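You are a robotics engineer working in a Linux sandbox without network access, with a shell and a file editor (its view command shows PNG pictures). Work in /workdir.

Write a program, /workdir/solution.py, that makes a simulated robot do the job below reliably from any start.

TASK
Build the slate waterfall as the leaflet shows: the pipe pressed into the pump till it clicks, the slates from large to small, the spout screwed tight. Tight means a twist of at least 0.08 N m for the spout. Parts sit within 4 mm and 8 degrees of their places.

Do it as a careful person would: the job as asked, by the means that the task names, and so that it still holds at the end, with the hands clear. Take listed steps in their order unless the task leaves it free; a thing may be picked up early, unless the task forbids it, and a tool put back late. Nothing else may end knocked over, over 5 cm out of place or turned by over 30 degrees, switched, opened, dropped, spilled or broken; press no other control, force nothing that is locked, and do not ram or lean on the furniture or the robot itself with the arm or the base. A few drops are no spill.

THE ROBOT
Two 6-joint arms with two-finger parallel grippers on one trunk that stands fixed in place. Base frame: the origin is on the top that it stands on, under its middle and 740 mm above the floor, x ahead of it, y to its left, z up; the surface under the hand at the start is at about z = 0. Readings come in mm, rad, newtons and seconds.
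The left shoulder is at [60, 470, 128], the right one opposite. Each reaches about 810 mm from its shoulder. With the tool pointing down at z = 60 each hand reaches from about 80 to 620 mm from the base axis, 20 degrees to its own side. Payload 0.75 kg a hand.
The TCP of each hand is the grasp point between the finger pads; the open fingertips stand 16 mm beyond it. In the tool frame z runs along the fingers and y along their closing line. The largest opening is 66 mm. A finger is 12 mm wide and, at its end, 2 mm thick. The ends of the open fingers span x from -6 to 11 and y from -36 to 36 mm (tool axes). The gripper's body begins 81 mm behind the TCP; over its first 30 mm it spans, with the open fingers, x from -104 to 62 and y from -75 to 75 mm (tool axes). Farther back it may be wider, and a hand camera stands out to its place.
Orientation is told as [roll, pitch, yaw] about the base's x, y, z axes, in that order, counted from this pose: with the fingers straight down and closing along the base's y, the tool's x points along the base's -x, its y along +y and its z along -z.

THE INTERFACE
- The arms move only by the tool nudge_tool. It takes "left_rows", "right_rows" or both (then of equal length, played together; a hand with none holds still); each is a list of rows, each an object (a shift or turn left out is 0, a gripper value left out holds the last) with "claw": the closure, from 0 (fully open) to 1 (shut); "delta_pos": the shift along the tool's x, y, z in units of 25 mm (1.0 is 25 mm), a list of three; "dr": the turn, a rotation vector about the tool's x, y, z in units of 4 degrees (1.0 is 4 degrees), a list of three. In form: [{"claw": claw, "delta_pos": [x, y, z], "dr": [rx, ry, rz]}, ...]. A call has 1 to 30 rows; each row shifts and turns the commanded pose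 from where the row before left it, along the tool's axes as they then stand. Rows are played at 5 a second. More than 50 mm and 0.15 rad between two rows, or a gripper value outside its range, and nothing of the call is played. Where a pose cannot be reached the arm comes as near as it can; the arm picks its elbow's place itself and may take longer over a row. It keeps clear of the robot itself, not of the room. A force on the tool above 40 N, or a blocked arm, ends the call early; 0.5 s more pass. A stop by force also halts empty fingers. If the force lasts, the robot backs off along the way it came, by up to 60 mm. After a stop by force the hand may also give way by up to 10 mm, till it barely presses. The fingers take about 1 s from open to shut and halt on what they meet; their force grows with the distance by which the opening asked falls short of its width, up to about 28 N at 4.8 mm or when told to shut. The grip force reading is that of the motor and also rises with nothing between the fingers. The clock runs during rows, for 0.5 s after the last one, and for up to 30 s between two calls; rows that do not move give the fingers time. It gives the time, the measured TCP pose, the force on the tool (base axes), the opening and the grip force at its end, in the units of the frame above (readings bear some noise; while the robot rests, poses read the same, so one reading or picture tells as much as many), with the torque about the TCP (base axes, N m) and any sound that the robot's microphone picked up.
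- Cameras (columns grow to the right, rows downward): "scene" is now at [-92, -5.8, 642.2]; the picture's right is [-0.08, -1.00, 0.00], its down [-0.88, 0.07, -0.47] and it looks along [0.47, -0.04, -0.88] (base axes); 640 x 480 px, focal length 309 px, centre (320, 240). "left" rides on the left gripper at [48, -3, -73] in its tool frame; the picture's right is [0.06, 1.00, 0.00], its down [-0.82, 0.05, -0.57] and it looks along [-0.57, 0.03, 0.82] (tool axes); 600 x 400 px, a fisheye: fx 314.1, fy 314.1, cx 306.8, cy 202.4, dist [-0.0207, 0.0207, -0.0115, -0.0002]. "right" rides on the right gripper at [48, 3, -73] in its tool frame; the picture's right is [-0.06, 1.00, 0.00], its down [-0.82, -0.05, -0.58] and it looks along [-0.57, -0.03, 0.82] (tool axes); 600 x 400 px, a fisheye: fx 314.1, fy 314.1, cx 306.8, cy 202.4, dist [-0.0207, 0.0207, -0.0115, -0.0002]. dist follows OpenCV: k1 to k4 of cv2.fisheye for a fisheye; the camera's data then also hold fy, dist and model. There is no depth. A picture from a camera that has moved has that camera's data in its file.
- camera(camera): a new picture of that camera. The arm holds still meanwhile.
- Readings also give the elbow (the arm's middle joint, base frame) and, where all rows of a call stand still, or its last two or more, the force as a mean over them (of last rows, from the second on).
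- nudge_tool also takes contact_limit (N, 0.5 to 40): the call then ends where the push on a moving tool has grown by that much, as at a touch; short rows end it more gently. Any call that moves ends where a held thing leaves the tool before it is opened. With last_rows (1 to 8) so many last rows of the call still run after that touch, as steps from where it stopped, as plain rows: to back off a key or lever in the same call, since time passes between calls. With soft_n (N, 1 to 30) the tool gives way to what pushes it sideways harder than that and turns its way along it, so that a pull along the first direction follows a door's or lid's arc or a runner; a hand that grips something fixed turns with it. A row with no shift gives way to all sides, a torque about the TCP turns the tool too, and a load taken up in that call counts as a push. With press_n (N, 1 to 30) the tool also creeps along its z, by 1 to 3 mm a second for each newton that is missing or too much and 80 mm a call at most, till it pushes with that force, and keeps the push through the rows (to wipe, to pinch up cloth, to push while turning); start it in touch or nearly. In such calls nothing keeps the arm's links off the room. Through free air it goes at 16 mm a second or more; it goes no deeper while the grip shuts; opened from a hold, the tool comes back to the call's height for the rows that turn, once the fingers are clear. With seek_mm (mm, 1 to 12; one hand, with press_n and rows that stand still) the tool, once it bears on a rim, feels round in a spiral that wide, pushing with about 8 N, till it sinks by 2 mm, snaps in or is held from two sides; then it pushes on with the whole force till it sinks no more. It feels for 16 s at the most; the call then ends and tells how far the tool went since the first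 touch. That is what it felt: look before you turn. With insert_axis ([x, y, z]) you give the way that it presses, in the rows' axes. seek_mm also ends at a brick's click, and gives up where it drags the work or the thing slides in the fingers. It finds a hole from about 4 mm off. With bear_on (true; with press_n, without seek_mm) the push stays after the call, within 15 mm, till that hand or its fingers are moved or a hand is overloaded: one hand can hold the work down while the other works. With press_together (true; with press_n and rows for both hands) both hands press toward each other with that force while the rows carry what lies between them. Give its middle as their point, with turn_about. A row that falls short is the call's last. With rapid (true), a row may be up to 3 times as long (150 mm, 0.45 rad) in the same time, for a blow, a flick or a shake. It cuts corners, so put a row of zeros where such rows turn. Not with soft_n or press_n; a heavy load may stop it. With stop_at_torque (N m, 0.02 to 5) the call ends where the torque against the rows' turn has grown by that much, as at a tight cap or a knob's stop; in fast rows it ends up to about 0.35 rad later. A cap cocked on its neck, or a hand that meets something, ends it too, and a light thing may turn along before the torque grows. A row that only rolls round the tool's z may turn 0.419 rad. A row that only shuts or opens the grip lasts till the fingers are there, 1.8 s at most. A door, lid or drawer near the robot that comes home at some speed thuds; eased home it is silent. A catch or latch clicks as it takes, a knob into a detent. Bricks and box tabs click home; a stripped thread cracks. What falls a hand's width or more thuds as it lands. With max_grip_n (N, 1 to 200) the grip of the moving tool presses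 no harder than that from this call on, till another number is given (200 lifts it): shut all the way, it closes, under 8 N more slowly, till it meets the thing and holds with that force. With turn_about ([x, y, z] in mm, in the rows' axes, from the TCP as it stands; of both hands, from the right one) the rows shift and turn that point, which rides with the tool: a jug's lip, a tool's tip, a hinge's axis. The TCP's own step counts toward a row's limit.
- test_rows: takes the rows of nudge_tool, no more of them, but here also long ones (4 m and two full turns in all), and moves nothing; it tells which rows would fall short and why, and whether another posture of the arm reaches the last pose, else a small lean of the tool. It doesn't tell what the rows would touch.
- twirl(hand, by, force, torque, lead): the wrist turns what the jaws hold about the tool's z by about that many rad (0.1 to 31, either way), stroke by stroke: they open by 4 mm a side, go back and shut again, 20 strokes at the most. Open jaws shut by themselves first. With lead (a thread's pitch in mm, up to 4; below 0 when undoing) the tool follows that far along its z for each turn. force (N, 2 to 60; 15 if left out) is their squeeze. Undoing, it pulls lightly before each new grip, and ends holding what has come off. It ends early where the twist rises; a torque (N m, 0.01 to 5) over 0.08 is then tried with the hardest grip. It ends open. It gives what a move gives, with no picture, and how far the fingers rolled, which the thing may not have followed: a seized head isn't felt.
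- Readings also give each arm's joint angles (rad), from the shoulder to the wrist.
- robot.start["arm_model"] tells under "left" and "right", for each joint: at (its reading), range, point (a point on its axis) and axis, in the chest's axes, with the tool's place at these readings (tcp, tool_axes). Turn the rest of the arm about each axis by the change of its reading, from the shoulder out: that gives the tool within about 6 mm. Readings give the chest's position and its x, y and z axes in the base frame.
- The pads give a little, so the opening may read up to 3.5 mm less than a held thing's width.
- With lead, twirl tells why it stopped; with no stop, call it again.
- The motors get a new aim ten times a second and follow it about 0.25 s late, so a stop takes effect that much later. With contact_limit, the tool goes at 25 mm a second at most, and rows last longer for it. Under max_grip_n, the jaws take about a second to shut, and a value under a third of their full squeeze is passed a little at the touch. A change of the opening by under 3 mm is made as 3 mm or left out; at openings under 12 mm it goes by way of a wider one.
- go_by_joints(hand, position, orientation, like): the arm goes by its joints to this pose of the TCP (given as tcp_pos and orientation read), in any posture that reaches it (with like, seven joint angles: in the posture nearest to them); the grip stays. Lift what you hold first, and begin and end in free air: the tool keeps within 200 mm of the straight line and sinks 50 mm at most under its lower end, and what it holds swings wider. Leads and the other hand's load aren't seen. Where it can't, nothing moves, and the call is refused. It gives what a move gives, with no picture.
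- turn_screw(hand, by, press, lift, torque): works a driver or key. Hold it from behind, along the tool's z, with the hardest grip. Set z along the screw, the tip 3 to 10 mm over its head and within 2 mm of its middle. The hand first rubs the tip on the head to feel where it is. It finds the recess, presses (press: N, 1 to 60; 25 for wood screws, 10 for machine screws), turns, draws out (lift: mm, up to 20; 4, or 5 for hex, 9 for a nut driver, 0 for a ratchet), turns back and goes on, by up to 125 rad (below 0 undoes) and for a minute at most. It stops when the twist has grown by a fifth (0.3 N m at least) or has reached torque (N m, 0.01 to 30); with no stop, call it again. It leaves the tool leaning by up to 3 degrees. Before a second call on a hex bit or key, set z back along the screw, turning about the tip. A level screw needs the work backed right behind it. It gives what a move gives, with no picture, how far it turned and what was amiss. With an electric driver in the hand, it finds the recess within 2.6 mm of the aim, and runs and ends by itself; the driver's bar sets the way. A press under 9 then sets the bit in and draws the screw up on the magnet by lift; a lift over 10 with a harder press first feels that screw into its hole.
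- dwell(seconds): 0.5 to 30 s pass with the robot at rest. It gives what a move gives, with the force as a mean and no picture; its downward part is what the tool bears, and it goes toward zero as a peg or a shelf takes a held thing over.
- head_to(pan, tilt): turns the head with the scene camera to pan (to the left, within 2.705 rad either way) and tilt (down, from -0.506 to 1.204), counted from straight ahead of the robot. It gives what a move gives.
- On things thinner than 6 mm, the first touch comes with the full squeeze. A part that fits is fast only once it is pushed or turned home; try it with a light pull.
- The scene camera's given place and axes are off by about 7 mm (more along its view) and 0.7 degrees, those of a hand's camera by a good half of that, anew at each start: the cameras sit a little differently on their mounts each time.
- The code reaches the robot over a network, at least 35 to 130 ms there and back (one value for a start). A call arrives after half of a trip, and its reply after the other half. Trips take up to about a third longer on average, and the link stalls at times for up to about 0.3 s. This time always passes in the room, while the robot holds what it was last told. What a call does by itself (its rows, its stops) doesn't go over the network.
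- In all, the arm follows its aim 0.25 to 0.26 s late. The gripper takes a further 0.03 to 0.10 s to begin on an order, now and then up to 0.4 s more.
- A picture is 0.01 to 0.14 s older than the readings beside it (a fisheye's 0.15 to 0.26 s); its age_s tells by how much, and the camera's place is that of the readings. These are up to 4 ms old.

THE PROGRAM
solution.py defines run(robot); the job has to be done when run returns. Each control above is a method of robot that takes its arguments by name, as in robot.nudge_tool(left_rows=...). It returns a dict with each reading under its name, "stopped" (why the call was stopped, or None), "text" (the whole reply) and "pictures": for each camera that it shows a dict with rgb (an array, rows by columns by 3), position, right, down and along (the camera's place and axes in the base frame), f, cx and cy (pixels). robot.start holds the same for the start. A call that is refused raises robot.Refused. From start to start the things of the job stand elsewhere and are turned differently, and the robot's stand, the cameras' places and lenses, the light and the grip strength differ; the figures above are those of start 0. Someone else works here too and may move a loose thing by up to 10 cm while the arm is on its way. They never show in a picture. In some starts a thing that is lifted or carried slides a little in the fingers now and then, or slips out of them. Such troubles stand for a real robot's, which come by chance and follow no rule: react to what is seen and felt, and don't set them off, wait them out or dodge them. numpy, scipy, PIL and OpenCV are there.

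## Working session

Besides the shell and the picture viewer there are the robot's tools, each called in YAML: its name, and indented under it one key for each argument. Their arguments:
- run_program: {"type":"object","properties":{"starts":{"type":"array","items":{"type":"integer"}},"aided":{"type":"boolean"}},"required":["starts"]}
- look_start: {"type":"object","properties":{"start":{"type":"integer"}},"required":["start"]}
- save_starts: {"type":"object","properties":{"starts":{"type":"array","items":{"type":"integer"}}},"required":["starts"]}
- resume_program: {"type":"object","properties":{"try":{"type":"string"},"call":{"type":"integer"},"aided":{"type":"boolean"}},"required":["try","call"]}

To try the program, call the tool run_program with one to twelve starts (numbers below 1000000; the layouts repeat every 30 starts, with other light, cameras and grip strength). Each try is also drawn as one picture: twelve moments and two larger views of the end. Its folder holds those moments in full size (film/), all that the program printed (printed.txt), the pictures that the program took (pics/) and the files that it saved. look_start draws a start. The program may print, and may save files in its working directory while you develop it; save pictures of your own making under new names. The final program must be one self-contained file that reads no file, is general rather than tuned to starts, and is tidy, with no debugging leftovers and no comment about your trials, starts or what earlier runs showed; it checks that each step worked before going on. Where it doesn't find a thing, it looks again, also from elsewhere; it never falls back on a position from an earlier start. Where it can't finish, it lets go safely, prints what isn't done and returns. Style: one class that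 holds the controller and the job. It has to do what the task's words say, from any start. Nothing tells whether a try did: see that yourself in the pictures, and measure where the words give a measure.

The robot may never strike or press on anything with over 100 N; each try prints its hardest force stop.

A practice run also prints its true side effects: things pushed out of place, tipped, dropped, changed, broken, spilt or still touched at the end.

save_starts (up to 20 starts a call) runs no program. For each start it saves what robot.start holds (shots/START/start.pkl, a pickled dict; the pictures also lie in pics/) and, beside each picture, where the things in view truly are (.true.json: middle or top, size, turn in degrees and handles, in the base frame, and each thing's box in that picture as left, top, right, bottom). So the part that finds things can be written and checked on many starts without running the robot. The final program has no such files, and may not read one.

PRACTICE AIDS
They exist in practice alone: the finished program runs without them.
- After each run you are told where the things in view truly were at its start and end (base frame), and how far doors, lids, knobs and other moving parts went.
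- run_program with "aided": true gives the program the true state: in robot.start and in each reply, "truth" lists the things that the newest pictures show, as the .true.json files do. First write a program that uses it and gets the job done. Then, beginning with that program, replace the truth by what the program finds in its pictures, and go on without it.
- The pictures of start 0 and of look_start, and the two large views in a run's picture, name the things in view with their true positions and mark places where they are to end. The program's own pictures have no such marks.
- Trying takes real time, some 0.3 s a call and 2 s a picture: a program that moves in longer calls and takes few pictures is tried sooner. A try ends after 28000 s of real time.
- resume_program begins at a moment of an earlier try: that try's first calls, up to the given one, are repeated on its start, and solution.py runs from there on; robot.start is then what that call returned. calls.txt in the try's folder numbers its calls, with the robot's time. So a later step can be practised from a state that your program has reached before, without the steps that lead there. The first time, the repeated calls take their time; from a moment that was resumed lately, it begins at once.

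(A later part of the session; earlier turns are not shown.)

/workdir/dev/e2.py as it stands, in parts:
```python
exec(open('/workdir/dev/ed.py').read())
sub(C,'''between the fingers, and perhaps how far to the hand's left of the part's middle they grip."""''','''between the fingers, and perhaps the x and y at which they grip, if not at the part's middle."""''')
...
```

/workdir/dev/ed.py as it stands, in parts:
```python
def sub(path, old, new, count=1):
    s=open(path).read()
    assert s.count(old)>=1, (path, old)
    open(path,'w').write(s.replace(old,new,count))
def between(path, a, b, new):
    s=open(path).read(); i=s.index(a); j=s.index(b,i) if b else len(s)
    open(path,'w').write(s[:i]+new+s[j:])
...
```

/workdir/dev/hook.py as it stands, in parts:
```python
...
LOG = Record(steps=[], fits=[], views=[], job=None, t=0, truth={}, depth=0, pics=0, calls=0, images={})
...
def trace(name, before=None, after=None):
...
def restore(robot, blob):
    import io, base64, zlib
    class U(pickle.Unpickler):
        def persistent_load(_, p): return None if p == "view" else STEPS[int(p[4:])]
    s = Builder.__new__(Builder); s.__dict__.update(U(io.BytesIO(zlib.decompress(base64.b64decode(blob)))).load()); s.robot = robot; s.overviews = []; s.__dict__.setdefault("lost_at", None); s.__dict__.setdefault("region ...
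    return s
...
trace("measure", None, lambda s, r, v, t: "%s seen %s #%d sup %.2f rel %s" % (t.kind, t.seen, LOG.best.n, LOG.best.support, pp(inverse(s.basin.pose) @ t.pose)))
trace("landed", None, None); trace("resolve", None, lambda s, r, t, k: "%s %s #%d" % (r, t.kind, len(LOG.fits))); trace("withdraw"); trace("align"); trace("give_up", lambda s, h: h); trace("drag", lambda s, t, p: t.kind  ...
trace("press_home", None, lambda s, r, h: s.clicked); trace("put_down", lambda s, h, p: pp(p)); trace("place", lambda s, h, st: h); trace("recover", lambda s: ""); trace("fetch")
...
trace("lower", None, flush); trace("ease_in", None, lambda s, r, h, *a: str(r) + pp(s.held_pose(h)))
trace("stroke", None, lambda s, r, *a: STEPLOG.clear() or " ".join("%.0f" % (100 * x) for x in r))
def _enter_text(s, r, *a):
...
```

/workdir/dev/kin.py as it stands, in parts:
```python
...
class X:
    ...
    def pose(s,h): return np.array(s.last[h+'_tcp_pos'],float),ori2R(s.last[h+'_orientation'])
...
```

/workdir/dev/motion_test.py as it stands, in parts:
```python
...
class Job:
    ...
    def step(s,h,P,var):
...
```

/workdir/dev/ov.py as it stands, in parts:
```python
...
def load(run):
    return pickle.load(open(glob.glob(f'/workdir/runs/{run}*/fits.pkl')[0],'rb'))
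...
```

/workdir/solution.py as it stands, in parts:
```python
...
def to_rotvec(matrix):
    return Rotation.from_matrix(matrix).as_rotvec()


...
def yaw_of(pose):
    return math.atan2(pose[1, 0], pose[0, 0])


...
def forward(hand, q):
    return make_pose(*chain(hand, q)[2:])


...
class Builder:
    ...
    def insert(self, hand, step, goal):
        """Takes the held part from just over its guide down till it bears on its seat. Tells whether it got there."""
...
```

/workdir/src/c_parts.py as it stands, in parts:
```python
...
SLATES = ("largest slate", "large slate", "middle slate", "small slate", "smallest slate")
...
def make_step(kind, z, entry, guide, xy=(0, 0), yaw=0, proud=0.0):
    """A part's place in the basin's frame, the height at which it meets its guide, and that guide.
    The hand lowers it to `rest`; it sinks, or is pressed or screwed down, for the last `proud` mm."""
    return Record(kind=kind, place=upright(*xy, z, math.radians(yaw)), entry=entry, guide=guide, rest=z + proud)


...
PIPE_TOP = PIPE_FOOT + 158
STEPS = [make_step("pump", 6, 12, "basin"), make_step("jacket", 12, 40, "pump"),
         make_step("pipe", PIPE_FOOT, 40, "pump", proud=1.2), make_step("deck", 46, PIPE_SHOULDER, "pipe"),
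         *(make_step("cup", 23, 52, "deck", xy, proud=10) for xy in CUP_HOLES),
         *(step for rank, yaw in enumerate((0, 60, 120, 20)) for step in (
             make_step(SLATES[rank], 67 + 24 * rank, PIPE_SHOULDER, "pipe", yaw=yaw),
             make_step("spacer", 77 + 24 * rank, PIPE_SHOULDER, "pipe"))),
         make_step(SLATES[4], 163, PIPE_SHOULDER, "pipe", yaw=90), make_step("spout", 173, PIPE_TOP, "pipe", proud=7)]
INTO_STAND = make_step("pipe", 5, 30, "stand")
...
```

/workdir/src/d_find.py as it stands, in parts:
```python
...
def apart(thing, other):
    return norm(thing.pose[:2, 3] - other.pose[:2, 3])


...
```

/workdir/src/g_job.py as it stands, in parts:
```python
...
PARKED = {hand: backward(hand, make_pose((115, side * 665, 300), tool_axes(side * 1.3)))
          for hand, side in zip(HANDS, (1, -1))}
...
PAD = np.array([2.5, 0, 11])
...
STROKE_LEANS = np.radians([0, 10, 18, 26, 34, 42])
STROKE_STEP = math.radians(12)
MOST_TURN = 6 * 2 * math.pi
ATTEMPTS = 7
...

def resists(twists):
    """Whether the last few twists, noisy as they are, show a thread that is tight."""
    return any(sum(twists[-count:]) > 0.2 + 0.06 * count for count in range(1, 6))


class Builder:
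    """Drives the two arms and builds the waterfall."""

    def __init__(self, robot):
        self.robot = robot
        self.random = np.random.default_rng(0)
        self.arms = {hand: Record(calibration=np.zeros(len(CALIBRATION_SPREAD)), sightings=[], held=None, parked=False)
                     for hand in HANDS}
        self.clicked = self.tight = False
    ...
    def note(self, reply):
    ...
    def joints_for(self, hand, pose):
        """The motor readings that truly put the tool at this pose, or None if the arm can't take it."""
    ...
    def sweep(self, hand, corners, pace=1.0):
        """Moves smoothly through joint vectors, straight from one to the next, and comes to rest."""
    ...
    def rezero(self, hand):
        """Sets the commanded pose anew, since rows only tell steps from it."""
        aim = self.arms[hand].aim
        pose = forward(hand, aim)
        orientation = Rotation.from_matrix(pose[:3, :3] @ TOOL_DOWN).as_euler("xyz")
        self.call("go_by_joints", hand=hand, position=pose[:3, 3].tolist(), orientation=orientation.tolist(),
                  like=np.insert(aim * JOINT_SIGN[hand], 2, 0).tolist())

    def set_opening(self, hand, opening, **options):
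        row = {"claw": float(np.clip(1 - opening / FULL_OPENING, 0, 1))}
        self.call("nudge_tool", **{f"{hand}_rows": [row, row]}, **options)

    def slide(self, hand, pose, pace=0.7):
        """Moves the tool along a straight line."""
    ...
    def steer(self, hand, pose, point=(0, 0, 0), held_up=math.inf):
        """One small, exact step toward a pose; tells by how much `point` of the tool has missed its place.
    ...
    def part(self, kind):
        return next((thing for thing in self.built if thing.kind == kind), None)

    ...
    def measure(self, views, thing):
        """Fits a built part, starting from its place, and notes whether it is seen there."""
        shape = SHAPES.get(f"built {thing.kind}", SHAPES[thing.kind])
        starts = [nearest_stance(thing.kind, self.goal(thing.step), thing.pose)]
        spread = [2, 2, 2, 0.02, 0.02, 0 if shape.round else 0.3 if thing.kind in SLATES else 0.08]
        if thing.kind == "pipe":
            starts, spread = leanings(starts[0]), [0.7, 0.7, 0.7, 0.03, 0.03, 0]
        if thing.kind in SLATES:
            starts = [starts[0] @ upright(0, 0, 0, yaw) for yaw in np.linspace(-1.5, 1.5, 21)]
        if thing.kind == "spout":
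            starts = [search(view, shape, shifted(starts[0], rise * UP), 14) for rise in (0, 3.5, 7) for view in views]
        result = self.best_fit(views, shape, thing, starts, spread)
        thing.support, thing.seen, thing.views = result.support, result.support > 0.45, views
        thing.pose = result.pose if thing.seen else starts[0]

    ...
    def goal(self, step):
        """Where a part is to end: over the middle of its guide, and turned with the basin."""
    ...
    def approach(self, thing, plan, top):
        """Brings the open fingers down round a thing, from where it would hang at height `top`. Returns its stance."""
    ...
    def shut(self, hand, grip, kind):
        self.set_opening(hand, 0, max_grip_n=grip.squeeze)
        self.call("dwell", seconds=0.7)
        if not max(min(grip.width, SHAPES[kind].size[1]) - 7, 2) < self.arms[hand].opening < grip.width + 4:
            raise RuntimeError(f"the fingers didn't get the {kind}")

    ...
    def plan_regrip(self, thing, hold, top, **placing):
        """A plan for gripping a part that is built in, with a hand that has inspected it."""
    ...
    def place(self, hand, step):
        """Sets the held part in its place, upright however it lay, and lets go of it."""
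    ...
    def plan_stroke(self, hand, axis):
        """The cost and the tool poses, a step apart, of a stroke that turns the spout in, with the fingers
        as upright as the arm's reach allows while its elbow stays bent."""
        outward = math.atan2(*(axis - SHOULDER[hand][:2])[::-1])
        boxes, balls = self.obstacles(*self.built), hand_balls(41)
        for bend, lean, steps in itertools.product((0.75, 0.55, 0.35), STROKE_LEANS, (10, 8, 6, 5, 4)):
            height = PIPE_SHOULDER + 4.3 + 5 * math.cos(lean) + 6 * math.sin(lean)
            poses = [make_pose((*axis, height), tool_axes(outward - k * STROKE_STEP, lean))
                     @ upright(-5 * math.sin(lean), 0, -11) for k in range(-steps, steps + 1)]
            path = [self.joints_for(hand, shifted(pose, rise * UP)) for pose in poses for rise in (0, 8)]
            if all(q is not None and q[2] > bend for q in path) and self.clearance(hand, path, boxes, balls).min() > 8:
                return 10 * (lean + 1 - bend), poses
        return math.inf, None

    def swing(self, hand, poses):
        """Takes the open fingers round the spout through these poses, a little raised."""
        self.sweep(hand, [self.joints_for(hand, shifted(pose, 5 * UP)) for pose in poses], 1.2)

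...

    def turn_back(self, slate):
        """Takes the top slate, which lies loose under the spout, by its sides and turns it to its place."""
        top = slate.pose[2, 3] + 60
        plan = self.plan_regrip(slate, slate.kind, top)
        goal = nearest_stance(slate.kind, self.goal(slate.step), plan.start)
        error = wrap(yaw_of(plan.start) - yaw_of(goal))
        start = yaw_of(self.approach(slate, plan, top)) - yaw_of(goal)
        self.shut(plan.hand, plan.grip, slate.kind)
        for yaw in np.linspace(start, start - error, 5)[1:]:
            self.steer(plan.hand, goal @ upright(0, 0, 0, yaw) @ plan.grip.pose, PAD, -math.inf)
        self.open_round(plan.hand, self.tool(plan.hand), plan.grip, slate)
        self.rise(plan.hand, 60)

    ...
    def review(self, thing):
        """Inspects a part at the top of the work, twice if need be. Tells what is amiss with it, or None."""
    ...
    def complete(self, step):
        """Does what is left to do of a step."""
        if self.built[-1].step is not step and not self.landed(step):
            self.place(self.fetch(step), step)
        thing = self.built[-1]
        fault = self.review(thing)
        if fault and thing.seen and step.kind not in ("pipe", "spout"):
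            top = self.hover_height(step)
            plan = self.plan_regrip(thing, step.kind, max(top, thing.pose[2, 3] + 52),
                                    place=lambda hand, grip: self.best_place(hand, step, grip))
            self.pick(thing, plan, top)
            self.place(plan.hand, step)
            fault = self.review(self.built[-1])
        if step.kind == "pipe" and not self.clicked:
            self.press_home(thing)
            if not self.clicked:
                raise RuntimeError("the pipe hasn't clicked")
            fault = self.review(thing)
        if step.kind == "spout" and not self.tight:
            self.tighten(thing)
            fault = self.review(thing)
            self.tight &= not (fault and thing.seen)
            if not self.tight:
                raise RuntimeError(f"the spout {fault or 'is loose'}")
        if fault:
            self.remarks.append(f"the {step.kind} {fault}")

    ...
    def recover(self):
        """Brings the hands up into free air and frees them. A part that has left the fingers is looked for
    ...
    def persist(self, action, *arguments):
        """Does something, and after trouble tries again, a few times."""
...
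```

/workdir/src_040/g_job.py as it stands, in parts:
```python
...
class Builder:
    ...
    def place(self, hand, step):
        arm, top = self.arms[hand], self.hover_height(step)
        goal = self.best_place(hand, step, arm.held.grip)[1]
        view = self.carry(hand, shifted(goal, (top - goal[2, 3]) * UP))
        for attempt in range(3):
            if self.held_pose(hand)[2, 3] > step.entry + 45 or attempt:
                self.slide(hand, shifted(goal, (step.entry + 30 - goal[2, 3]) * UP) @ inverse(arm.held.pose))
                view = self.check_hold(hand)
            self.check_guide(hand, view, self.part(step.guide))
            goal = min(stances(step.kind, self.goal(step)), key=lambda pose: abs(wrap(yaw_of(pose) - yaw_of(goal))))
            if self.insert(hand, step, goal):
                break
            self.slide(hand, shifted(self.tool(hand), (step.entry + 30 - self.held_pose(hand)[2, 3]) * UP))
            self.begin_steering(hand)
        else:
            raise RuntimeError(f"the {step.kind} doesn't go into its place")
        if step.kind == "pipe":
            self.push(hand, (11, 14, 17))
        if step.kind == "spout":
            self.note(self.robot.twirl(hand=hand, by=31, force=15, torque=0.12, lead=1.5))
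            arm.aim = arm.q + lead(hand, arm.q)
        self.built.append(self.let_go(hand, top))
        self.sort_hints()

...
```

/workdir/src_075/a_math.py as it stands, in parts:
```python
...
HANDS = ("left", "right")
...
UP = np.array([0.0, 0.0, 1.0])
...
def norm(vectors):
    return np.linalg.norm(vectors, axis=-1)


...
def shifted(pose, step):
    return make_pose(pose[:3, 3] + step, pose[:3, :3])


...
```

View /workdir/runs/079_start337/film.png

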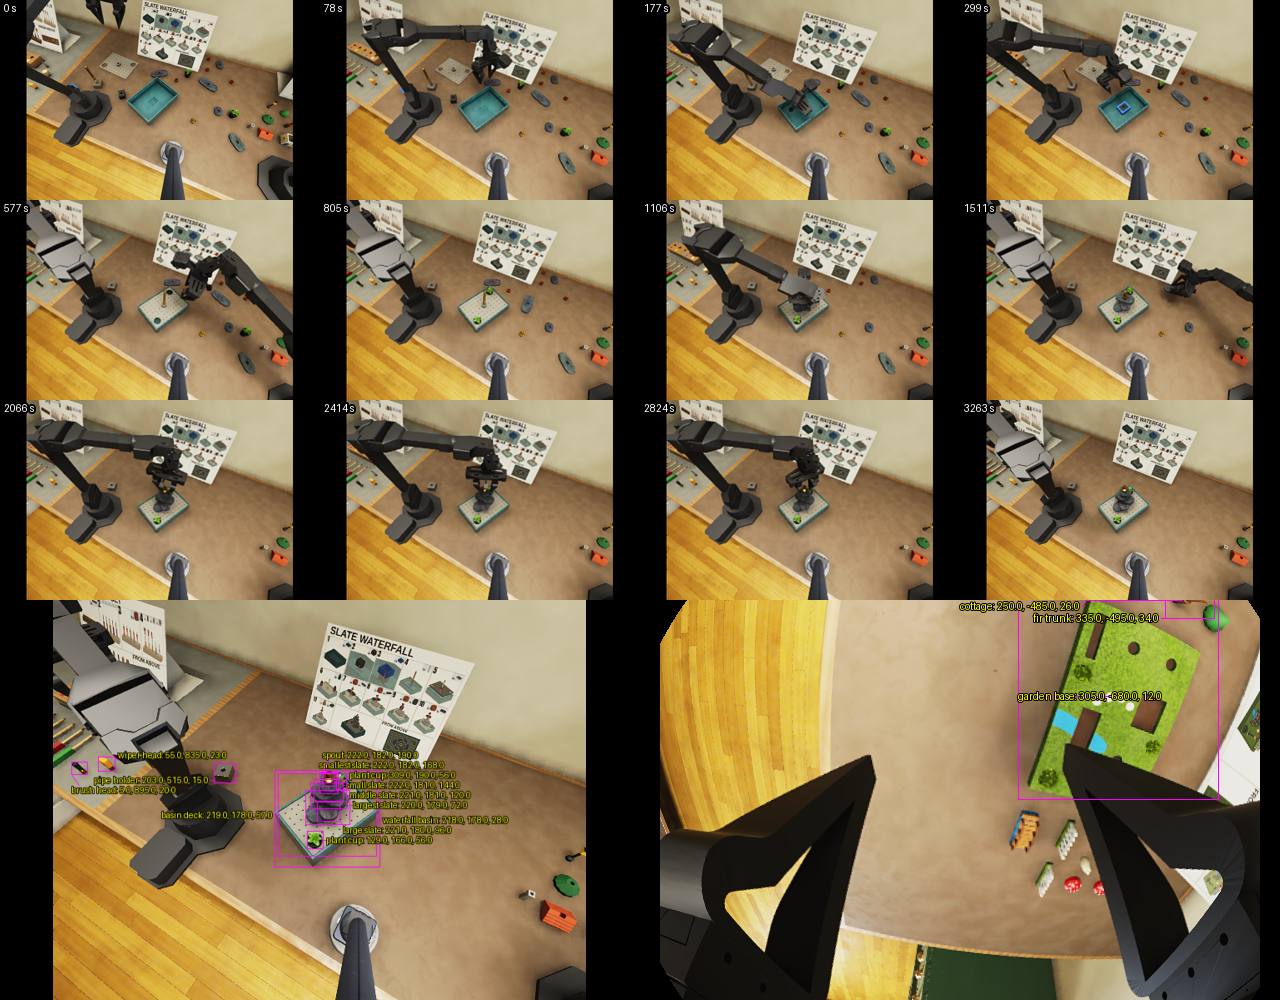

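```bash
cd /workdir && cp -r src src_079 && cat dev/ed.py; sed -n 120,200p dev/hook.py; ls runs/079_start342 | head -40; grep -nE " 19(3[0-9]|[5-8][0-9])\.[0-9] s" runs/079_start342/calls.txt | tr '\n' ';' | cut -c1-2500
```

```text
def sub(path, old, new, count=1):
    s=open(path).read()
    assert s.count(old)>=1, (path, old)
    open(path,'w').write(s.replace(old,new,count))
def between(path, a, b, new):
    s=open(path).read(); i=s.index(a); j=s.index(b,i) if b else len(s)
    open(path,'w').write(s[:i]+new+s[j:])
A,B,C,D,E,F,G=['/workdir/src/'+n+'.py' for n in 'a_math b_edges c_parts d_find e_adjust f_space g_job'.split()]
H='/workdir/dev/hook.py'
    t = "%s after %d steps: " % (r, len(STEPLOG)) + " ".join(STEPLOG[-14:]); STEPLOG.clear(); return t
trace("enter", None, _enter_text)
trace("insert", None, lambda s, r, h, st, g: "%s rel %s" % (r, pp(inverse(g) @ s.held_pose(h))))
def _hold_text(s, r, h, *a, **k):
    d = inverse(LOG.before) @ s.arms[h].held.pose
    return ("ASKEW " if s.arms[h].held.askew else "") + "#%d sup %.2f moved %s %s at %s w%.1f" % (len(LOG.fits) - 1, s.arms[h].held.support or 0, d[:3, 3], np.degrees(to_rotvec(d[:3, :3])), pp(s.held_pose(h)), s.arms[h].opening)
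_ch = Builder.check_hold
def check_hold(s, h, *a, **k):
    LOG.before = s.arms[h].held.pose; return _ch(s, h, *a, **k)
Builder.check_hold = check_hold
trace("check_hold", None, _hold_text)
_bf = Builder.best_fit
def best_fit(s, *a):
    LOG.prev = getattr(LOG, "best", None); LOG.best = _bf(s, *a); return LOG.best
Builder.best_fit = best_fit
_tf, _pm = tell_face, pump_markings
def tell_face(views, pose, screens):
    global pump_markings
    ev = []; n = len(LOG.fits)
    def pump_markings(v, p): ev.append(_pm(v, p)); return ev[-1]
    r = _tf(views, pose, screens); pump_markings = _pm; m = len(views); Fs = LOG.fits[n:]
    sc = sorted(((sum(Fs[i + j]["support"] + 1.5 * ev[i + j] for j in range(m)), i) for i in range(0, len(ev), m)), reverse=True)
    say("face", r[0], m, "views", " ".join("%s/%.0f#%d:%.2f" % (Fs[i]["kind"][:3], math.degrees(yaw_of(Fs[i]["pose"])), n + i, v) for v, i in sc[:5]))
    return r
_sc = Builder.sight_closely
def sight_closely(s, v, t):
    p = t.pose
    try: _sc(s, v, t)
    finally:
        d = inverse(p) @ t.pose
        say("closely", t.kind, "joint #%d %.2f alone #%d %.2f" % (LOG.prev.n, LOG.prev.matches[-1].agree.mean(), LOG.best.n, LOG.best.support), "ALONE" if t.pose is LOG.best.pose else "", "moved", d[:3, 3], np.degrees(to_rotvec(d[:3, :3])))
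Builder.sight_closely = sight_closely
_sf = Builder.sight_foot
def sight_foot(s, h, e):
    p = s.arms[h].held.pose; _sf(s, h, e); d = inverse(p) @ s.arms[h].held.pose
    say("foot", flush(s, None), "excess %.1f #%d %.2f" % (e, LOG.best.n, LOG.best.support), "moved", d[:3, 3], np.degrees(to_rotvec(d[:3, :3])))
Builder.sight_foot = sight_foot
_so = Builder.set_opening
def set_opening(s, h, w, **k):
    if STEPLOG: say("steps", flush(s, None))
    return _so(s, h, w, **k)
Builder.set_opening = set_opening
_adjust = adjust
def adjust(S, c):
    r = _adjust(S, c); LOG.rms = r; return r
_cal = Builder.calibrate
def calibrate(s, h):
    had = bool(s.arms[h].sightings); _cal(s, h)
    if not had: say("calibrated", h, np.round(LOG.rms, 2).tolist(), np.degrees(s.arms[h].calibration[:6]), s.arms[h].calibration[6:9])
Builder.calibrate = calibrate
_run = run
def run(robot):
    t0 = time.process_time()
    try: _run(Spy(robot))
    except (Exception, Abort) as e: print(repr(e) if isinstance(e, (RuntimeError, Abort)) else traceback.format_exc()[-700:])
    pickle.dump((LOG.fits, LOG.images), open("fits.pkl", "wb")); pickle.dump(LOG.steps, open("steps.pkl", "wb")); open("log.txt", "w").write("\n".join(LINES) + "\n"); print("rec", getattr(LOG, "rec", 0), "tests", getattr(LOG, "tests", 0), "END t=%.0f cpu=%.0f pics=%d mem=%d" % (LOG.t, time.process_time() - t0, LOG.pics, __import__("resource").getrusage(0).ru_maxrss // 1000))
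calls.txt
ck_00_82.pkl
ck_01_143.pkl
ck_02_194.pkl
ck_03_281.pkl
ck_04_357.pkl
ck_05_530.pkl
ck_06_582.pkl
ck_07_647.pkl
ck_08_740.pkl
ck_09_821.pkl
ck_10_918.pkl
ck_11_972.pkl
ck_12_1065.pkl
ck_13_1115.pkl
ck_14_1214.pkl
ck_15_1269.pkl
ck_tight_1314.pkl
ck_tight_1568.pkl
ck_tight_1615.pkl
ck_tight_1663.pkl
ck_tight_1711.pkl
ck_tight_1782.pkl
ck_tight_1841.pkl
film
film.png
fits.pkl
log.txt
pics
printed.txt
solution.py
steps.pkl
1522:1522 1935.6 s nudge_tool;1523:1523 1936.4 s go_by_joints;1524:1524 1937.3 s nudge_tool;1525:1525 1938.0 s nudge_tool;1526:1526 1939.4 s nudge_tool;1537:1537 1950.5 s nudge_tool;1538:1538 1951.7 s nudge_tool;1539:1539 1952.6 s nudge_tool;1540:1540 1953.8 s nudge_tool;1541:1541 1959.6 s nudge_tool;1542:1542 1960.4 s go_by_joints;1543:1543 1961.2 s nudge_tool;1544:1544 1961.9 s nudge_tool;1545:1545 1963.3 s nudge_tool;1546:1546 1964.6 s dwell;1547:1547 1965.6 s nudge_tool;1548:1548 1966.5 s nudge_tool;1549:1549 1967.5 s nudge_tool;1550:1550 1968.5 s nudge_tool;1551:1551 1970.1 s nudge_tool;1552:1552 1973.0 s nudge_tool;1553:1553 1973.8 s go_by_joints;1554:1554 1974.7 s nudge_tool;1555:1555 1975.5 s nudge_tool;1556:1556 1977.1 s nudge_tool;1557:1557 1978.3 s dwell;1558:1558 1979.9 s nudge_tool;1559:1559 1981.7 s nudge_tool;1560:1560 1983.5 s nudge_tool;1561:1561 1984.3 s go_by_joints;1562:1562 1986.9 s nudge_tool;1563:1563 1988.5 s nudge_tool;1564:1564 1989.5 s dwell;1565:1565 1989.6 s camera;
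```

```bash
cd /workdir/dev && cat > t70.py <<'E'
import sys, pickle, numpy as np, math
sys.path.insert(0,'/workdir')
import solution as S
np.set_printoptions(precision=2,suppress=True,linewidth=200)
for run,a,b in (('079_start342',1948,1978),('079_start337',2090,2146)):
    st=pickle.load(open(f'/workdir/runs/{run}/steps.pkl','rb'))
    print(run)
    for r in st:
        if a<r['t']<b:
            P=S.forward(r['hand'],r['q']); W=S.forward(r['hand'],r['wanted'])
            print('%.1f'%r['t'],'yaw %.1f lag %.1f'%(math.degrees(S.yaw_of(P@np.diag([-1,1,-1,1]))), math.degrees(S.to_rotvec(P[:3,:3]@W[:3,:3].T)[2])),'miss',r['miss'],'F',r['force'],'aim-q',np.degrees(r['aim']-r['q']), 'y-axis',P[:2,1])
E
python3 t70.py
```

```text
079_start342
1948.5 yaw 22.9 lag 0.3 miss [-0.25  0.31  0.57] F [-3.1 -6.4 -0.1] aim-q [ 0.31 -0.58 -0.62 -0.23 -0.21  0.7 ] y-axis [-0.39  0.92]
1949.5 yaw 10.7 lag 0.0 miss [-0.35  0.38  0.52] F [-3.8 -7.3 -0.3] aim-q [ 0.25 -0.45 -0.87 -0.1   0.05  0.42] y-axis [-0.19  0.98]
1950.5 yaw -0.9 lag 0.4 miss [-0.67  0.58  0.43] F [-1.8 -7.5 -0.8] aim-q [ 0.13 -0.53 -0.79  0.08 -0.02  0.67] y-axis [0.02 1.  ]
1951.7 yaw -12.8 lag 0.5 miss [-0.85  0.83  0.34] F [-4.4 -7.6  1. ] aim-q [ 0.15 -0.48 -0.9  -0.04  0.14  0.79] y-axis [0.22 0.97]
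1960.4 yaw 130.7 lag -0.1 miss [-0.07  0.36 -0.88] F [5.  8.5 3.2] aim-q [-0.37 -2.06 -0.31  0.06  0.01 -0.51] y-axis [-0.75 -0.66]
1961.2 yaw 130.7 lag -0.2 miss [ 0.27 -0.22  0.04] F [5.  9.2 2.7] aim-q [-0.11 -1.65 -0.85  0.02  0.43 -0.41] y-axis [-0.75 -0.66]
1964.6 yaw 119.6 lag 0.8 miss [ 0.17 -0.6  -0.15] F [6.1 7.3 2.1] aim-q [ 0.3  -1.86 -0.45  0.02 -0.04  1.19] y-axis [-0.87 -0.5 ]
1965.6 yaw 107.0 lag 0.2 miss [ 0.93 -1.59  0.08] F [4.5 5.9 3.1] aim-q [ 0.46 -1.8  -0.46 -0.04 -0.16  0.76] y-axis [-0.95 -0.3 ]
1966.5 yaw 94.7 lag 0.0 miss [ 0.76 -1.87  0.49] F [5.1 4.6 2.2] aim-q [ 0.54 -1.86 -0.23 -0.26 -0.47  0.6 ] y-axis [-1.   -0.09]
1967.5 yaw 82.7 lag -0.0 miss [ 0.46 -6.14  0.68] F [-0.8 -5.7  3.8] aim-q [ 0.54 -1.53 -0.61  0.26 -1.1   0.56] y-axis [-0.99  0.12]
1973.8 yaw 130.8 lag -0.0 miss [0.28 0.27 0.14] F [5.5 9.1 2.4] aim-q [-0.38 -2.02 -0.17  0.24 -0.06 -0.43] y-axis [-0.75 -0.66]
1974.7 yaw 130.8 lag -0.1 miss [ 0.08 -0.03  0.64] F [4.8 9.  3.3] aim-q [-0.3  -1.76 -0.53  0.21  0.18 -0.39] y-axis [-0.75 -0.66]
079_start337
2090.6 yaw -157.9 lag -0.1 miss [-0.48  0.12 -0.26] F [-2.6  3.8 -3.8] aim-q [ 0.39 -0.37 -1.08 -0.    0.08  0.48] y-axis [ 0.38 -0.93]
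2091.6 yaw -169.7 lag 0.1 miss [-0.18 -0.09 -0.16] F [-2.3  1.1 -2.3] aim-q [ 0.43 -0.55 -1.06 -0.02  0.14  0.63] y-axis [ 0.18 -0.98]
2092.7 yaw 178.3 lag 0.1 miss [-0.19  0.04 -0.18] F [-1.   2.4 -3.1] aim-q [ 0.23 -0.43 -1.    0.07  0.04  0.63] y-axis [-0.03 -1.  ]
2105.7 yaw 58.3 lag 0.1 miss [ 0.25  0.33 -0.16] F [ 2.1 -1.8  1.3] aim-q [-0.15 -0.53 -0.19 -0.06  0.06 -0.15] y-axis [-0.85  0.53]
2106.5 yaw 58.2 lag 0.0 miss [-0.17  0.62 -0.76] F [ 0.  -0.3  1.4] aim-q [-0.04 -0.07 -0.38 -0.14  0.19  0.53] y-axis [-0.85  0.53]
2110.0 yaw 46.4 lag 0.2 miss [-0.38  0.55 -0.88] F [-3.2  4.8 -4.2] aim-q [ 0.17 -0.33 -1.12 -0.06  0.03  0.77] y-axis [-0.72  0.69]
2111.0 yaw 34.2 lag 0.0 miss [-0.62 -0.28 -0.68] F [-1.8  0.1 -2.2] aim-q [ 0.34 -1.1  -1.06  0.1   0.04  0.49] y-axis [-0.56  0.83]
2112.0 yaw 21.7 lag -0.5 miss [-1.33 -0.37 -0.28] F [-1.6 -0.1 -4.1] aim-q [ 0.18 -1.18 -0.93  0.36  0.01  0.11] y-axis [-0.37  0.93]
2113.2 yaw 10.2 lag 0.0 miss [-1.52 -0.19  0.02] F [-2.3 -1.  -0.9] aim-q [ 0.53 -0.81 -0.79  0.35 -0.1   0.62] y-axis [-0.18  0.98]
2114.2 yaw -1.8 lag 0.0 miss [-2.66  0.14  0.4 ] F [-6.1  2.6  1.1] aim-q [ 0.59 -0.48 -0.68  0.48 -0.45  0.7 ] y-axis [0.03 1.  ]
2121.2 yaw 58.1 lag -0.1 miss [ 0.64 -0.16 -0.16] F [ 1.8 -4.7  1.4] aim-q [ 0.36 -1.11 -0.06 -0.11  0.04 -0.34] y-axis [-0.85  0.53]
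2122.0 yaw 58.4 lag 0.3 miss [ 0.64 -0.08  1.34] F [ 2.8 -2.9  2. ] aim-q [-0.22 -0.93  0.15 -0.1  -0.2  -0.05] y-axis [-0.85  0.52]
2122.8 yaw 58.0 lag -0.2 miss [0.43 0.24 0.34] F [ 1.4 -2.7  1.3] aim-q [-0.34 -0.71 -0.06 -0.06 -0.04  0.26] y-axis [-0.85  0.53]
2126.2 yaw 46.3 lag 0.1 miss [-0.18 -0.37  0.03] F [-3.6  3.8 -0.9] aim-q [-0.11 -0.29 -0.89 -0.   -0.01  0.66] y-axis [-0.72  0.69]
2127.2 yaw 34.2 lag 0.0 miss [-0.69 -0.7   0.43] F [ 0.4 -5.8  2.5] aim-q [ 0.44 -1.19  0.    0.16 -0.06  0.59] y-axis [-0.56  0.83]
2128.2 yaw 22.2 lag 0.1 miss [-1.72 -0.74  0.52] F [-1.9 -2.1  4.9] aim-q [ 0.5  -0.76 -0.17  0.51  0.05  0.6 ] y-axis [-0.38  0.93]
2129.2 yaw 10.1 lag -0.1 miss [-3.7  -0.4   0.79] F [-5.2  2.9  3. ] aim-q [ 0.6  -0.08 -0.87  0.78 -0.33  0.54] y-axis [-0.17  0.98]
2136.2 yaw 58.3 lag 0.2 miss [ 0.43  0.42 -0.57] F [ 0.7 -0.8  1.7] aim-q [ 0.27 -0.12 -0.3   0.12  0.2  -0.21] y-axis [-0.85  0.53]
2137.0 yaw 58.3 lag 0.1 miss [0.53 0.52 0.03] F [1.  0.2 1.5] aim-q [-0.44 -0.1  -0.2   0.14  0.08  0.23] y-axis [-0.85  0.53]
2140.5 yaw 45.9 lag -0.3 miss [-1.02 -0.26 -0.78] F [-0.5  0.5 -4.4] aim-q [-0.18 -1.26 -1.05  0.07 -0.04  0.3 ] y-axis [-0.72  0.7 ]
2141.5 yaw 34.8 lag 0.6 miss [-1.32 -0.7  -0.49] F [-2.4 -1.5 -2.5] aim-q [ 0.53 -1.29 -0.76  0.37 -0.09  1.18] y-axis [-0.57  0.82]
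```

```bash
cd /workdir && for r in runs/07[2689]_* runs/075_*; do echo "$(basename $r) $(./lg $(basename $r) | grep -E "measure -> spout|tighten ->" | head -4 | sed -E 's/.*rel //; s/ y.*t/ t/; s/^[0-9]+ tighten -> /T:/' | tr '\n' ' ')"; done 2>/dev/null
```

```text
072_start305 
072_start308 (3.5 -1.3 180.3 t0.6) T:True (0.5 -0.1 175.1 t0.4) (0.4 -0.4 175.3 t0.3) 
072_start309 (-0.4 -2.8 180.9 t0.5) (-0.6 -2.1 180.2 t0.7) T:True (-0.1 0.2 175.3 t0.5) 
072_start310 (1.1 0.1 180.9 t0.8) (1.1 0.5 180.2 t0.4) T:True (0.6 0.2 175.5 t0.6) 
072_start311 (0.1 -0.9 180.3 t0.4) (0.3 -0.5 180.0 t0.7) T:True (-0.3 -0.2 175.0 t0.3) 
072_start312 (1.0 -2.0 180.6 t0.1) T:True (-0.1 -0.1 175.2 t0.2) (-0.0 0.1 175.3 t0.3) 
072_start313 (0.8 -0.7 180.0 t0.3) (0.4 -0.7 180.9 t0.5) T:True (-0.1 0.2 175.5 t0.2) 
072_start314 (1.9 -1.1 180.4 t0.4) (1.6 -1.0 180.4 t0.5) T:True (-0.1 -0.1 175.1 t0.2) 
076_start323 (-0.6 -0.1 180.1 t0.3) T:True (-0.5 -0.2 175.2 t0.8) (-0.7 -0.4 175.2 t0.5) 
076_start324 (0.5 -1.6 180.4 t0.4) (0.1 -1.6 180.2 t0.4) T:True (0.0 -0.3 175.3 t0.1) 
076_start325 
076_start326 (5.1 -2.4 180.8 t1.5) T:True (-0.1 -0.5 175.3 t0.4) (0.2 -0.1 175.2 t0.3) 
076_start327 
076_start328 (-0.6 0.8 181.1 t0.6) (-0.8 0.9 180.4 t0.4) T:True (-0.3 -0.1 175.2 t0.2) 
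076_start329 (-1.3 -6.6 180.5 t1.3) (-0.3 -5.5 180.4 t1.6) T:True (0.4 0.5 175.1 t0.3) 
076_start335 (-0.1 0.5 180.1 t0.6) T:True (-0.3 0.3 175.1 t0.2) (-0.6 0.3 175.0 t0.4) 
078_start325 (1.0 -0.1 180.1 t0.4) (-0.0 -0.3 180.0 t0.3) T:True (-0.2 -0.1 175.2 t0.2) 
079_start336 (-0.4 0.0 180.1 t0.6) T:True (-0.2 0.4 175.2 t0.7) (-0.1 0.3 175.1 t0.8) 
079_start337 (-1.0 -0.1 180.2 t0.6) T:True (-2.2 -4.5 175.6 t1.3) (-2.0 -4.5 175.7 t1.7) 
079_start338 (0.7 -1.8 180.1 t0.3) T:True (0.1 -0.0 175.1 t0.2) (0.2 0.1 175.3 t0.1) 
079_start339 (-0.5 -4.3 181.0 t1.1) (-0.5 -3.4 180.3 t1.4) T:True (-0.0 0.4 175.1 t0.5) 
079_start340 (0.4 0.1 180.3 t0.2) T:True (0.0 0.1 175.4 t0.3) (0.1 -0.1 175.6 t0.4) 
079_start341 (1.1 -0.7 180.5 t0.5) (1.0 -0.8 180.0 t0.6) T:True (0.5 -0.1 174.9 t0.4) 
079_start342 (0.3 -0.8 180.3 t0.2) (6.5 4.2 176.1 t2.4) (6.7 5.0 176.2 t2.1) (6.6 4.9 176.1 t2.2) 
079_start343 (1.0 0.9 180.5 t0.8) (0.4 0.9 180.7 t0.4) T:True (-0.1 1.1 175.8 t0.4) 
075_start315 (-0.3 -0.6 180.2 t0.1) T:True (0.2 0.1 175.2 t0.3) (0.2 -0.0 175.1 t0.2) 
075_start316 (-0.1 -1.2 180.6 t0.3) (-0.2 -0.5 180.0 t0.3) T:True (-0.7 0.2 175.0 t0.5) 
075_start317 (-0.5 -3.7 180.2 t0.7) T:True (-0.3 0.1 175.0 t0.2) (-0.2 -0.1 175.3 t0.3) 
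075_start318 (3.7 -1.1 181.1 t1.2) (3.9 -1.2 180.7 t1.1) T:True (0.2 -0.1 175.1 t0.4) 
075_start319 (0.2 0.8 180.3 t0.3) (0.1 0.1 180.2 t0.3) T:True (0.3 -0.4 175.0 t0.2) 
075_start320 (4.3 -0.7 180.6 t0.9) T:True (0.1 -0.1 175.3 t0.5) (0.3 0.0 175.0 t0.3) 
075_start321 (0.3 -1.1 180.7 t0.5) (0.5 -0.6 180.3 t0.3) T:True (0.6 -0.2 175.3 t0.4) 
075_start322 (0.1 0.4 180.4 t0.2) (-0.5 0.3 180.3 t0.1) T:True (-0.4 0.2 175.3 t0.3) 
```

```bash
cd /workdir && python3 - <<'E'
exec(open('/workdir/dev/ed.py').read())
sub(C,'make_step("spout", 173, PIPE_TOP, "pipe", proud=7)','make_step("spout", 175, PIPE_TOP, "pipe", proud=5)')
sub(G,'STROKE_STEP = math.radians(12)\n','STROKE_STEP = math.radians(4)\nSTRIDE = 3\n')
between(G,'def resists(twists):','class Builder','''def resists(twists):
    """Whether the last few twists, noisy as they are, show a thread that is well tight."""
    return any(sum(twists[-count:]) > 0.09 + 0.09 * count for count in (1, 2, 3))


''')
sub(G,'for rise in (0, 3.5, 7) for view in views]','for rise in (0, 2.5, 5) for view in views]')
sub(G,'STROKE_LEANS, (10, 8, 6, 5, 4)):','STROKE_LEANS, (30, 24, 18, 15, 12)):')
sub(G,'for pose in poses for rise in (0, 8)]','for pose in poses[::STRIDE] for rise in (0, 8)]')
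between(G,'    def swing(self, hand, poses):','    def turn_back(','''    def swing(self, hand, poses, first, last):
        """Takes the open fingers round the spout from one of these poses to another, a little raised."""
        indices = np.linspace(first, last, abs(last - first) // STRIDE + 2).round().astype(int)
        self.sweep(hand, [self.joints_for(hand, shifted(poses[index], 5 * UP)) for index in indices], 1.2)

    def stroke(self, hand, poses, grip=None, friction=0.0):
        """Goes through the poses with open fingers, or with the spout in the grip till it resists; the steps are
        short where it may. Gives the twist at each step, and the index of the last pose."""
        held_up = -math.inf if grip else math.inf
        for rise in (2, 0, 0, 0):
            if abs(self.steer(hand, shifted(poses[0], rise * UP), PAD, held_up)[2]) < 1.3 and not rise:
                break
        if grip:
            self.shut(hand, grip, "spout")
        twists, index = [], 0
        while index < len(poses) - 1:
            wary = grip and (index < STRIDE or max(twists[-2:]) > 0.06)
            index = min(index + (1 if wary else STRIDE), len(poses) - 1)
            miss = self.steer(hand, poses[index], PAD, held_up)
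            twists.append(self.arms[hand].twist - friction)
            if grip and (resists(twists) or norm(miss[:2]) > 2.2):
                break
        if grip:
            self.set_opening(hand, grip.width + 16)
        return twists, index

    def tighten(self, spout):
        """Screws the spout down stroke by stroke. The wrist's own friction is felt first, with open fingers.
        The spout is tight when a fresh grip meets the full twist at once."""
        top = spout.pose[2, 3] + 52
        costs = {hand: self.plan_stroke(hand, self.basin.pose[:2, 3])[0] for hand in HANDS}
        plan = self.plan_regrip(spout, "spout", top, place=lambda hand, grip: (costs[hand], None))
        hand, grip = plan.hand, plan.grip
        entry = self.approach(spout, plan, top) @ grip.pose
        aside = spout.pose[:2, 3] - self.basin.pose[:2, 3]
        poses = self.plan_stroke(hand, self.basin.pose[:2, 3] + aside / max(1, norm(aside)))[1]
        if poses is None:
            raise RuntimeError("the spout is too far away to be turned")
        middle = len(poses) // 2
        self.slide(hand, shifted(poses[middle], 5 * UP), 0.4)
        self.swing(hand, poses, middle, 0)
        twists, index = self.stroke(hand, poses)
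        friction = np.median(twists)
        for _ in range(math.ceil(MOST_TURN / STROKE_STEP / index)):
            self.swing(hand, poses, index, 0)
            self.rezero(hand)
            twists, index = self.stroke(hand, poses, grip, friction)
            if index <= 2 * STRIDE and resists(twists):
                self.tight = True
                break
        self.swing(hand, poses, index, middle)
        self.slide(hand, shifted(entry, 5 * UP), 0.4)
        self.rise(hand, 50)
        self.part("pipe").pose = self.goal(self.part("pipe").step)

    def straighten(self, spout):
        """If the pipe leans, takes the spout where it is and brings it over the basin's middle. Tells if it did."""
        top = spout.pose[2, 3] + 52
        if not spout.seen or apart(spout, self.basin) < 2.5:
            return False
        plan = self.plan_regrip(spout, "spout", top)
        start = self.approach(spout, plan, top) @ plan.grip.pose
        way = (self.basin.pose - spout.pose)[:3, 3] * (1, 1, 0)
        self.shut(plan.hand, plan.grip, "spout")
        for share in (0.25, 0.5, 0.75, 1, 1):
            self.steer(plan.hand, shifted(start, share * way), PAD, -math.inf)
        self.set_opening(plan.hand, plan.grip.width + 16)
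        self.rise(plan.hand, 50)
        self.part("pipe").pose = self.goal(self.part("pipe").step)
        return True

    def fasten(self, spout):
        """Sees to it that the spout is tight, down on its seat and over the basin's middle."""
        if self.straighten(spout):
            self.review(spout)
        if not self.tight:
            self.tighten(spout)
        fault = self.review(spout)
        if self.straighten(spout):
            fault = self.review(spout)
        self.tight &= not spout.seen or spout.pose[2, 3] < spout.step.place[2, 3] + 1.5
        if not self.tight or fault and spout.seen:
            raise RuntimeError(f"the spout {fault or 'is loose'}")
        return fault

''')
between(G,'        if step.kind == "spout" and not self.tight:\n            self.tighten','        if fault:\n            self.remarks','''        if step.kind == "spout":
            fault = self.fasten(thing)
''')
sub(H,'" ".join("%.0f" % (100 * x) for x in r))','" ".join("%.0f" % (100 * x) for x in r[0]) + " @%d" % r[1])')
sub(H,'trace("landed", None, None);','trace("straighten", None, lambda s, r, t: r); trace("fasten"); trace("landed", None, lambda s, r, st: r);')
E
grep -n "def apart" -A4 src/*.py; cat > dev/exp21.py <<'E'
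def _run(robot):
    s=restore(robot,BLOB); s.setbacks=[]; s.note(robot.start); LOG.job=s
    for a in s.arms.values(): a.aim=a.q; a.parked=np.abs(a.q-PARKED['left' if a is s.arms['left'] else 'right']).max()<0.1; a.trim=np.zeros((2,6))
    s.recover()
    s.persist(s.complete, STEPS[-1])
    s.persist(s.align, s.part(SLATES[-1])); s.persist(s.withdraw); print(s.remarks)
E
sed -i 's/^BLOB.*//' dev/exp21.py; ./mkexp runs/079_start342/ck_tight_1314.pkl exp21.py; awk 'length>120' src/*.py
```

```text
src/d_find.py:140:def apart(thing, other):
src/d_find.py-141-    return norm(thing.pose[:2, 3] - other.pose[:2, 3])
src/d_find.py-142-
src/d_find.py-143-
src/d_find.py-144-def overlap(thing, other):
runs/079_start342/ck_tight_1314.pkl
```

resume_program:
  try: "079_start342"
  call: 1561
  aided: true

```text
start 342: the program ran to its end; ended at 2270 s after 190 calls; force stops 0; side effects: none; picture: runs/080_start342/film.png
truly, at the start (base frame, mm): waterfall basin middle [305.0, -10.0, 28.0], turned -90.0 degrees; cordless pump middle [480.0, 368.0, 17.0], turned 65.0 degrees; filter jacket middle [179.0, 255.0, 13.0], turned 120.0 degrees; basin deck middle [362.0, 211.0, 11.0], turned 8.0 degrees; largest slate middle [146.0, -216.0, 5.0], turned 171.0 degrees; spacer middle [507.0, -375.0, 7.0], turned 74.0 degrees; large slate middle [127.0, 21.0, 5.0], turned -163.0 degrees; spacer middle [306.0, -525.0, 7.0], turned -111.0 degrees; middle slate middle [447.0, -75.0, 5.0], turned -15.0 degrees; spacer middle [361.0, -425.0, 7.0], turned 51.0 degrees; small slate middle [447.0, -196.0, 5.0], turned -11.0 degrees; spacer middle [510.0, -268.0, 7.0], turned 59.0 degrees; smallest slate middle [275.0, -454.0, 5.0], turned 136.0 degrees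; plant cup middle [164.0, -311.0, 33.0], turned -69.0 degrees; plant cup middle [412.0, -315.0, 33.0], turned -12.0 degrees; riser pipe middle [283.0, 354.0, 84.0], turned -68.0 degrees
truly, at the end (base frame, mm): waterfall basin middle [305.0, -10.0, 28.0], turned -90.0 degrees; basin deck middle [304.0, -9.0, 57.0], turned 90.0 degrees; largest slate middle [304.0, -9.0, 72.0], turned -90.0 degrees; spacer middle [303.0, -8.0, 156.0], turned 121.0 degrees; large slate middle [304.0, -9.0, 96.0], turned -30.0 degrees; middle slate middle [304.0, -8.0, 120.0], turned 30.0 degrees; small slate middle [303.0, -8.0, 144.0], turned 111.0 degrees; smallest slate middle [303.0, -8.0, 168.0], turned -179.0 degrees; plant cup middle [350.0, -87.0, 56.0], turned 146.0 degrees; plant cup middle [258.0, 69.0, 56.0], turned 4.0 degrees; spout middle [303.0, -9.0, 189.0], turned -111.0 degrees; wiper head middle [55.0, 635.0, 23.0], turned -90.0 degrees; rake head middle [105.0, 695.0, 22.0], turned -90.0 degrees; brush head middle [5.0, 695.0, 20.0], turned -90.0 degrees; cottage middle [250.0, -685.0, 26.0], turned -90.0 degrees; cottage roof middle [250.0, -590.0, 16.0], turned -90.0 degrees
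[]
rec 3 tests 0 END t=2270 cpu=9 pics=20 mem=193
```

```bash
cd /workdir && ./lg 080_start342 | cut -c1-230
```

```text
   0 recover 
1987 install ======== spout
1998 measure -> deck seen True #5 sup 0.92 rel (1.3 0.9 45.5 y-179.9 t0.4)
1998 measure -> smallest slate seen True #22 sup 0.47 rel (2.5 0.9 163.4 y-43.2 t0.4)
1998 measure -> spout seen True #27 sup 0.90 rel (6.6 4.1 176.3 y-30.0 t2.4)
1998 inspect -> right basin (308.1 -10.9 0.1 y90.1 t0.0) true waterfall basin [305.0, -10.0, 28.0] y-90
1998 review -> None
1998 plan_regrip -> right lean 24 w 25 cost 0.1 from (303.9 -4.3 176.3 y60.1 t2.4) to False
2005 closely spout joint #34 0.91 alone #35 0.90  moved [-0.1 -0.2  0. ] [0. 0. 0.]
2012 steps 225:-0.0,-0.1,-0.8|2 215:0.2,-0.5,0.3|2 207:-0.4,0.1,-0.3|2 200:-0.3,0.3,-0.2|2 194:1.2,-0.8,-1.1|2 189:0.3,0.5,0.1|3 185:-1.3,0.5,-0.6|1
2019 steps 185:-2.1,0.4,-1.9|-3 185:-3.1,2.0,-1.9|-1 185:-4.1,3.4,-2.0|1 185:-5.3,4.5,-2.4|1 185:-5.2,4.1,-2.4|-0
2022 straighten -> True
2034 measure -> deck seen True #42 sup 0.92 rel (1.2 1.0 45.3 y-179.9 t0.2)
2034 measure -> smallest slate seen True #54 sup 0.90 rel (4.7 4.2 163.8 y-91.1 t0.9)
2034 measure -> spout seen True #64 sup 0.89 rel (4.6 4.3 176.0 y-30.0 t1.9)
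2034 inspect -> right basin (308.1 -10.7 -0.0 y90.1 t0.0) true waterfall basin [305.0, -10.0, 28.0] y-90
2034 review -> None
2034 plan_regrip -> right lean 24 w 25 cost 4.4 from (303.8 -6.1 176.0 y60.2 t1.9) to False
2042 closely spout joint #70 0.91 alone #73 0.88  moved [ 0.  -0.1 -0. ] [0. 0. 0.]
2069 stroke -> 4 5 11 4 10 4 7 10 5 3 5 6 @36
2077 steps 186:0.1,0.7,-0.5|2 184:-0.2,0.3,1.2|3
2082 REPLY nudge_tool stopped in row 1 (right hand): the held thing left the tool; the commanded pose is now the measured one []
2082 TROUBLE in stroke the right arm was stopped: stopped in row 1 (right hand): the held thing left the tool; the commanded pose is now the measured one
2082 recover 
2082 steps 184:0.5,-0.1,1.0|4
2086 install ======== spout
2096 measure -> deck seen True #79 sup 0.92 rel (1.2 1.0 45.2 y-179.9 t0.2)
2096 measure -> smallest slate seen True #94 sup 0.56 rel (3.4 2.1 163.2 y-51.7 t0.5)
2096 measure -> spout seen True #102 sup 0.90 rel (7.0 5.2 176.2 y-30.0 t2.4)
2096 inspect -> right basin (308.2 -10.7 0.0 y90.1 t0.0) true waterfall basin [305.0, -10.0, 28.0] y-90
2096 review -> None
2118 measure -> deck seen True #112 sup 0.91 rel (0.8 1.0 45.3 y179.9 t0.2)
2118 measure -> smallest slate seen True #122 sup 0.51 rel (4.9 -0.6 162.7 y-97.3 t0.2)
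2118 measure -> spout seen True #135 sup 0.90 rel (6.6 5.6 176.2 y-30.0 t2.6)
2118 inspect -> left basin (307.8 -10.6 0.1 y90.3 t0.0) true waterfall basin [305.0, -10.0, 28.0] y-90
2118 plan_regrip -> left lean 24 w 25 cost 0.4 from (302.1 -4.0 176.3 y-59.7 t2.6) to False
2126 closely spout joint #140 0.86 alone #142 0.88  moved [ 0.   0.1 -0. ] [0. 0. 0.]
2133 steps 224:0.9,0.9,-1.5|2 214:0.1,0.3,0.2|2 207:-0.2,0.2,-0.4|2 200:-0.2,0.3,-0.2|2 194:-0.3,0.8,-0.1|2 189:0.2,-0.2,-0.3|2 185:-0.5,0.2,0.5|2
2140 steps 185:-0.6,0.9,0.2|1 185:-1.0,0.8,0.3|0 185:-1.7,0.9,0.0|-0 185:-2.0,1.1,-0.3|0 185:-1.8,1.0,-0.4|-0
2144 straighten -> True
2156 measure -> deck seen True #149 sup 0.94 rel (0.8 0.9 45.1 y179.9 t0.2)
2156 measure -> smallest slate seen True #157 sup 0.88 rel (1.7 2.4 163.3 y-88.0 t0.9)
2156 measure -> spout seen True #173 sup 0.90 rel (1.0 2.2 175.3 y-30.0 t0.9)
2156 inspect -> left basin (307.8 -10.5 0.0 y90.3 t0.0) true waterfall basin [305.0, -10.0, 28.0] y-90
2156 review -> None
2181 measure -> deck seen True #182 sup 0.92 rel (1.3 0.9 45.3 y-180.0 t0.3)
2181 measure -> smallest slate seen True #195 sup 0.90 rel (2.3 2.0 163.7 y-89.1 t1.0)
2181 measure -> spout seen True #206 sup 0.85 rel (1.7 1.7 175.4 y-30.0 t0.8)
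2181 inspect -> right basin (308.0 -10.9 -0.0 y90.2 t0.0) true waterfall basin [305.0, -10.0, 28.0] y-90
2181 plan_regrip -> right lean 18 w 25 cost 5.2 from (306.3 -9.3 175.4 y60.2 t0.8) to False
2188 closely spout joint #211 0.92 alone #213 0.88  moved [ 0.  -0.1 -0. ] [0. 0. 0.]
2215 stroke -> 10 7 5 5 6 9 4 5 6 7 8 4 @36
2223 steps 186:0.7,-0.0,-0.1|3 184:-0.6,0.3,0.4|2
2228 steps 184:0.0,-0.1,-0.4|4 184:-0.1,-0.2,-0.3|2
2229 stroke -> 15 25 @2
2236 tighten -> True
2248 measure -> deck seen True #219 sup 0.92 rel (1.2 1.0 45.2 y-180.0 t0.3)
2248 measure -> smallest slate seen True #229 sup 0.92 rel (1.6 1.7 163.6 y-89.7 t1.0)
2248 measure -> spout seen True #242 sup 0.90 rel (1.4 1.6 175.3 y-30.0 t0.9)
2248 inspect -> right basin (308.2 -10.8 -0.0 y90.2 t0.0) true waterfall basin [305.0, -10.0, 28.0] y-90
2248 review -> None
2248 straighten -> False
2260 measure -> deck seen True #252 sup 0.93 rel (1.2 0.9 45.3 y-180.0 t0.4)
2260 measure -> smallest slate seen True #260 sup 0.93 rel (1.5 1.6 163.8 y-89.4 t0.9)
2260 measure -> spout seen True #276 sup 0.89 rel (1.3 1.5 175.5 y-30.0 t0.9)
2260 inspect -> right basin (308.3 -10.8 0.0 y90.2 t0.0) true waterfall basin [305.0, -10.0, 28.0] y-90
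2260 review -> None
2260 recover 
```

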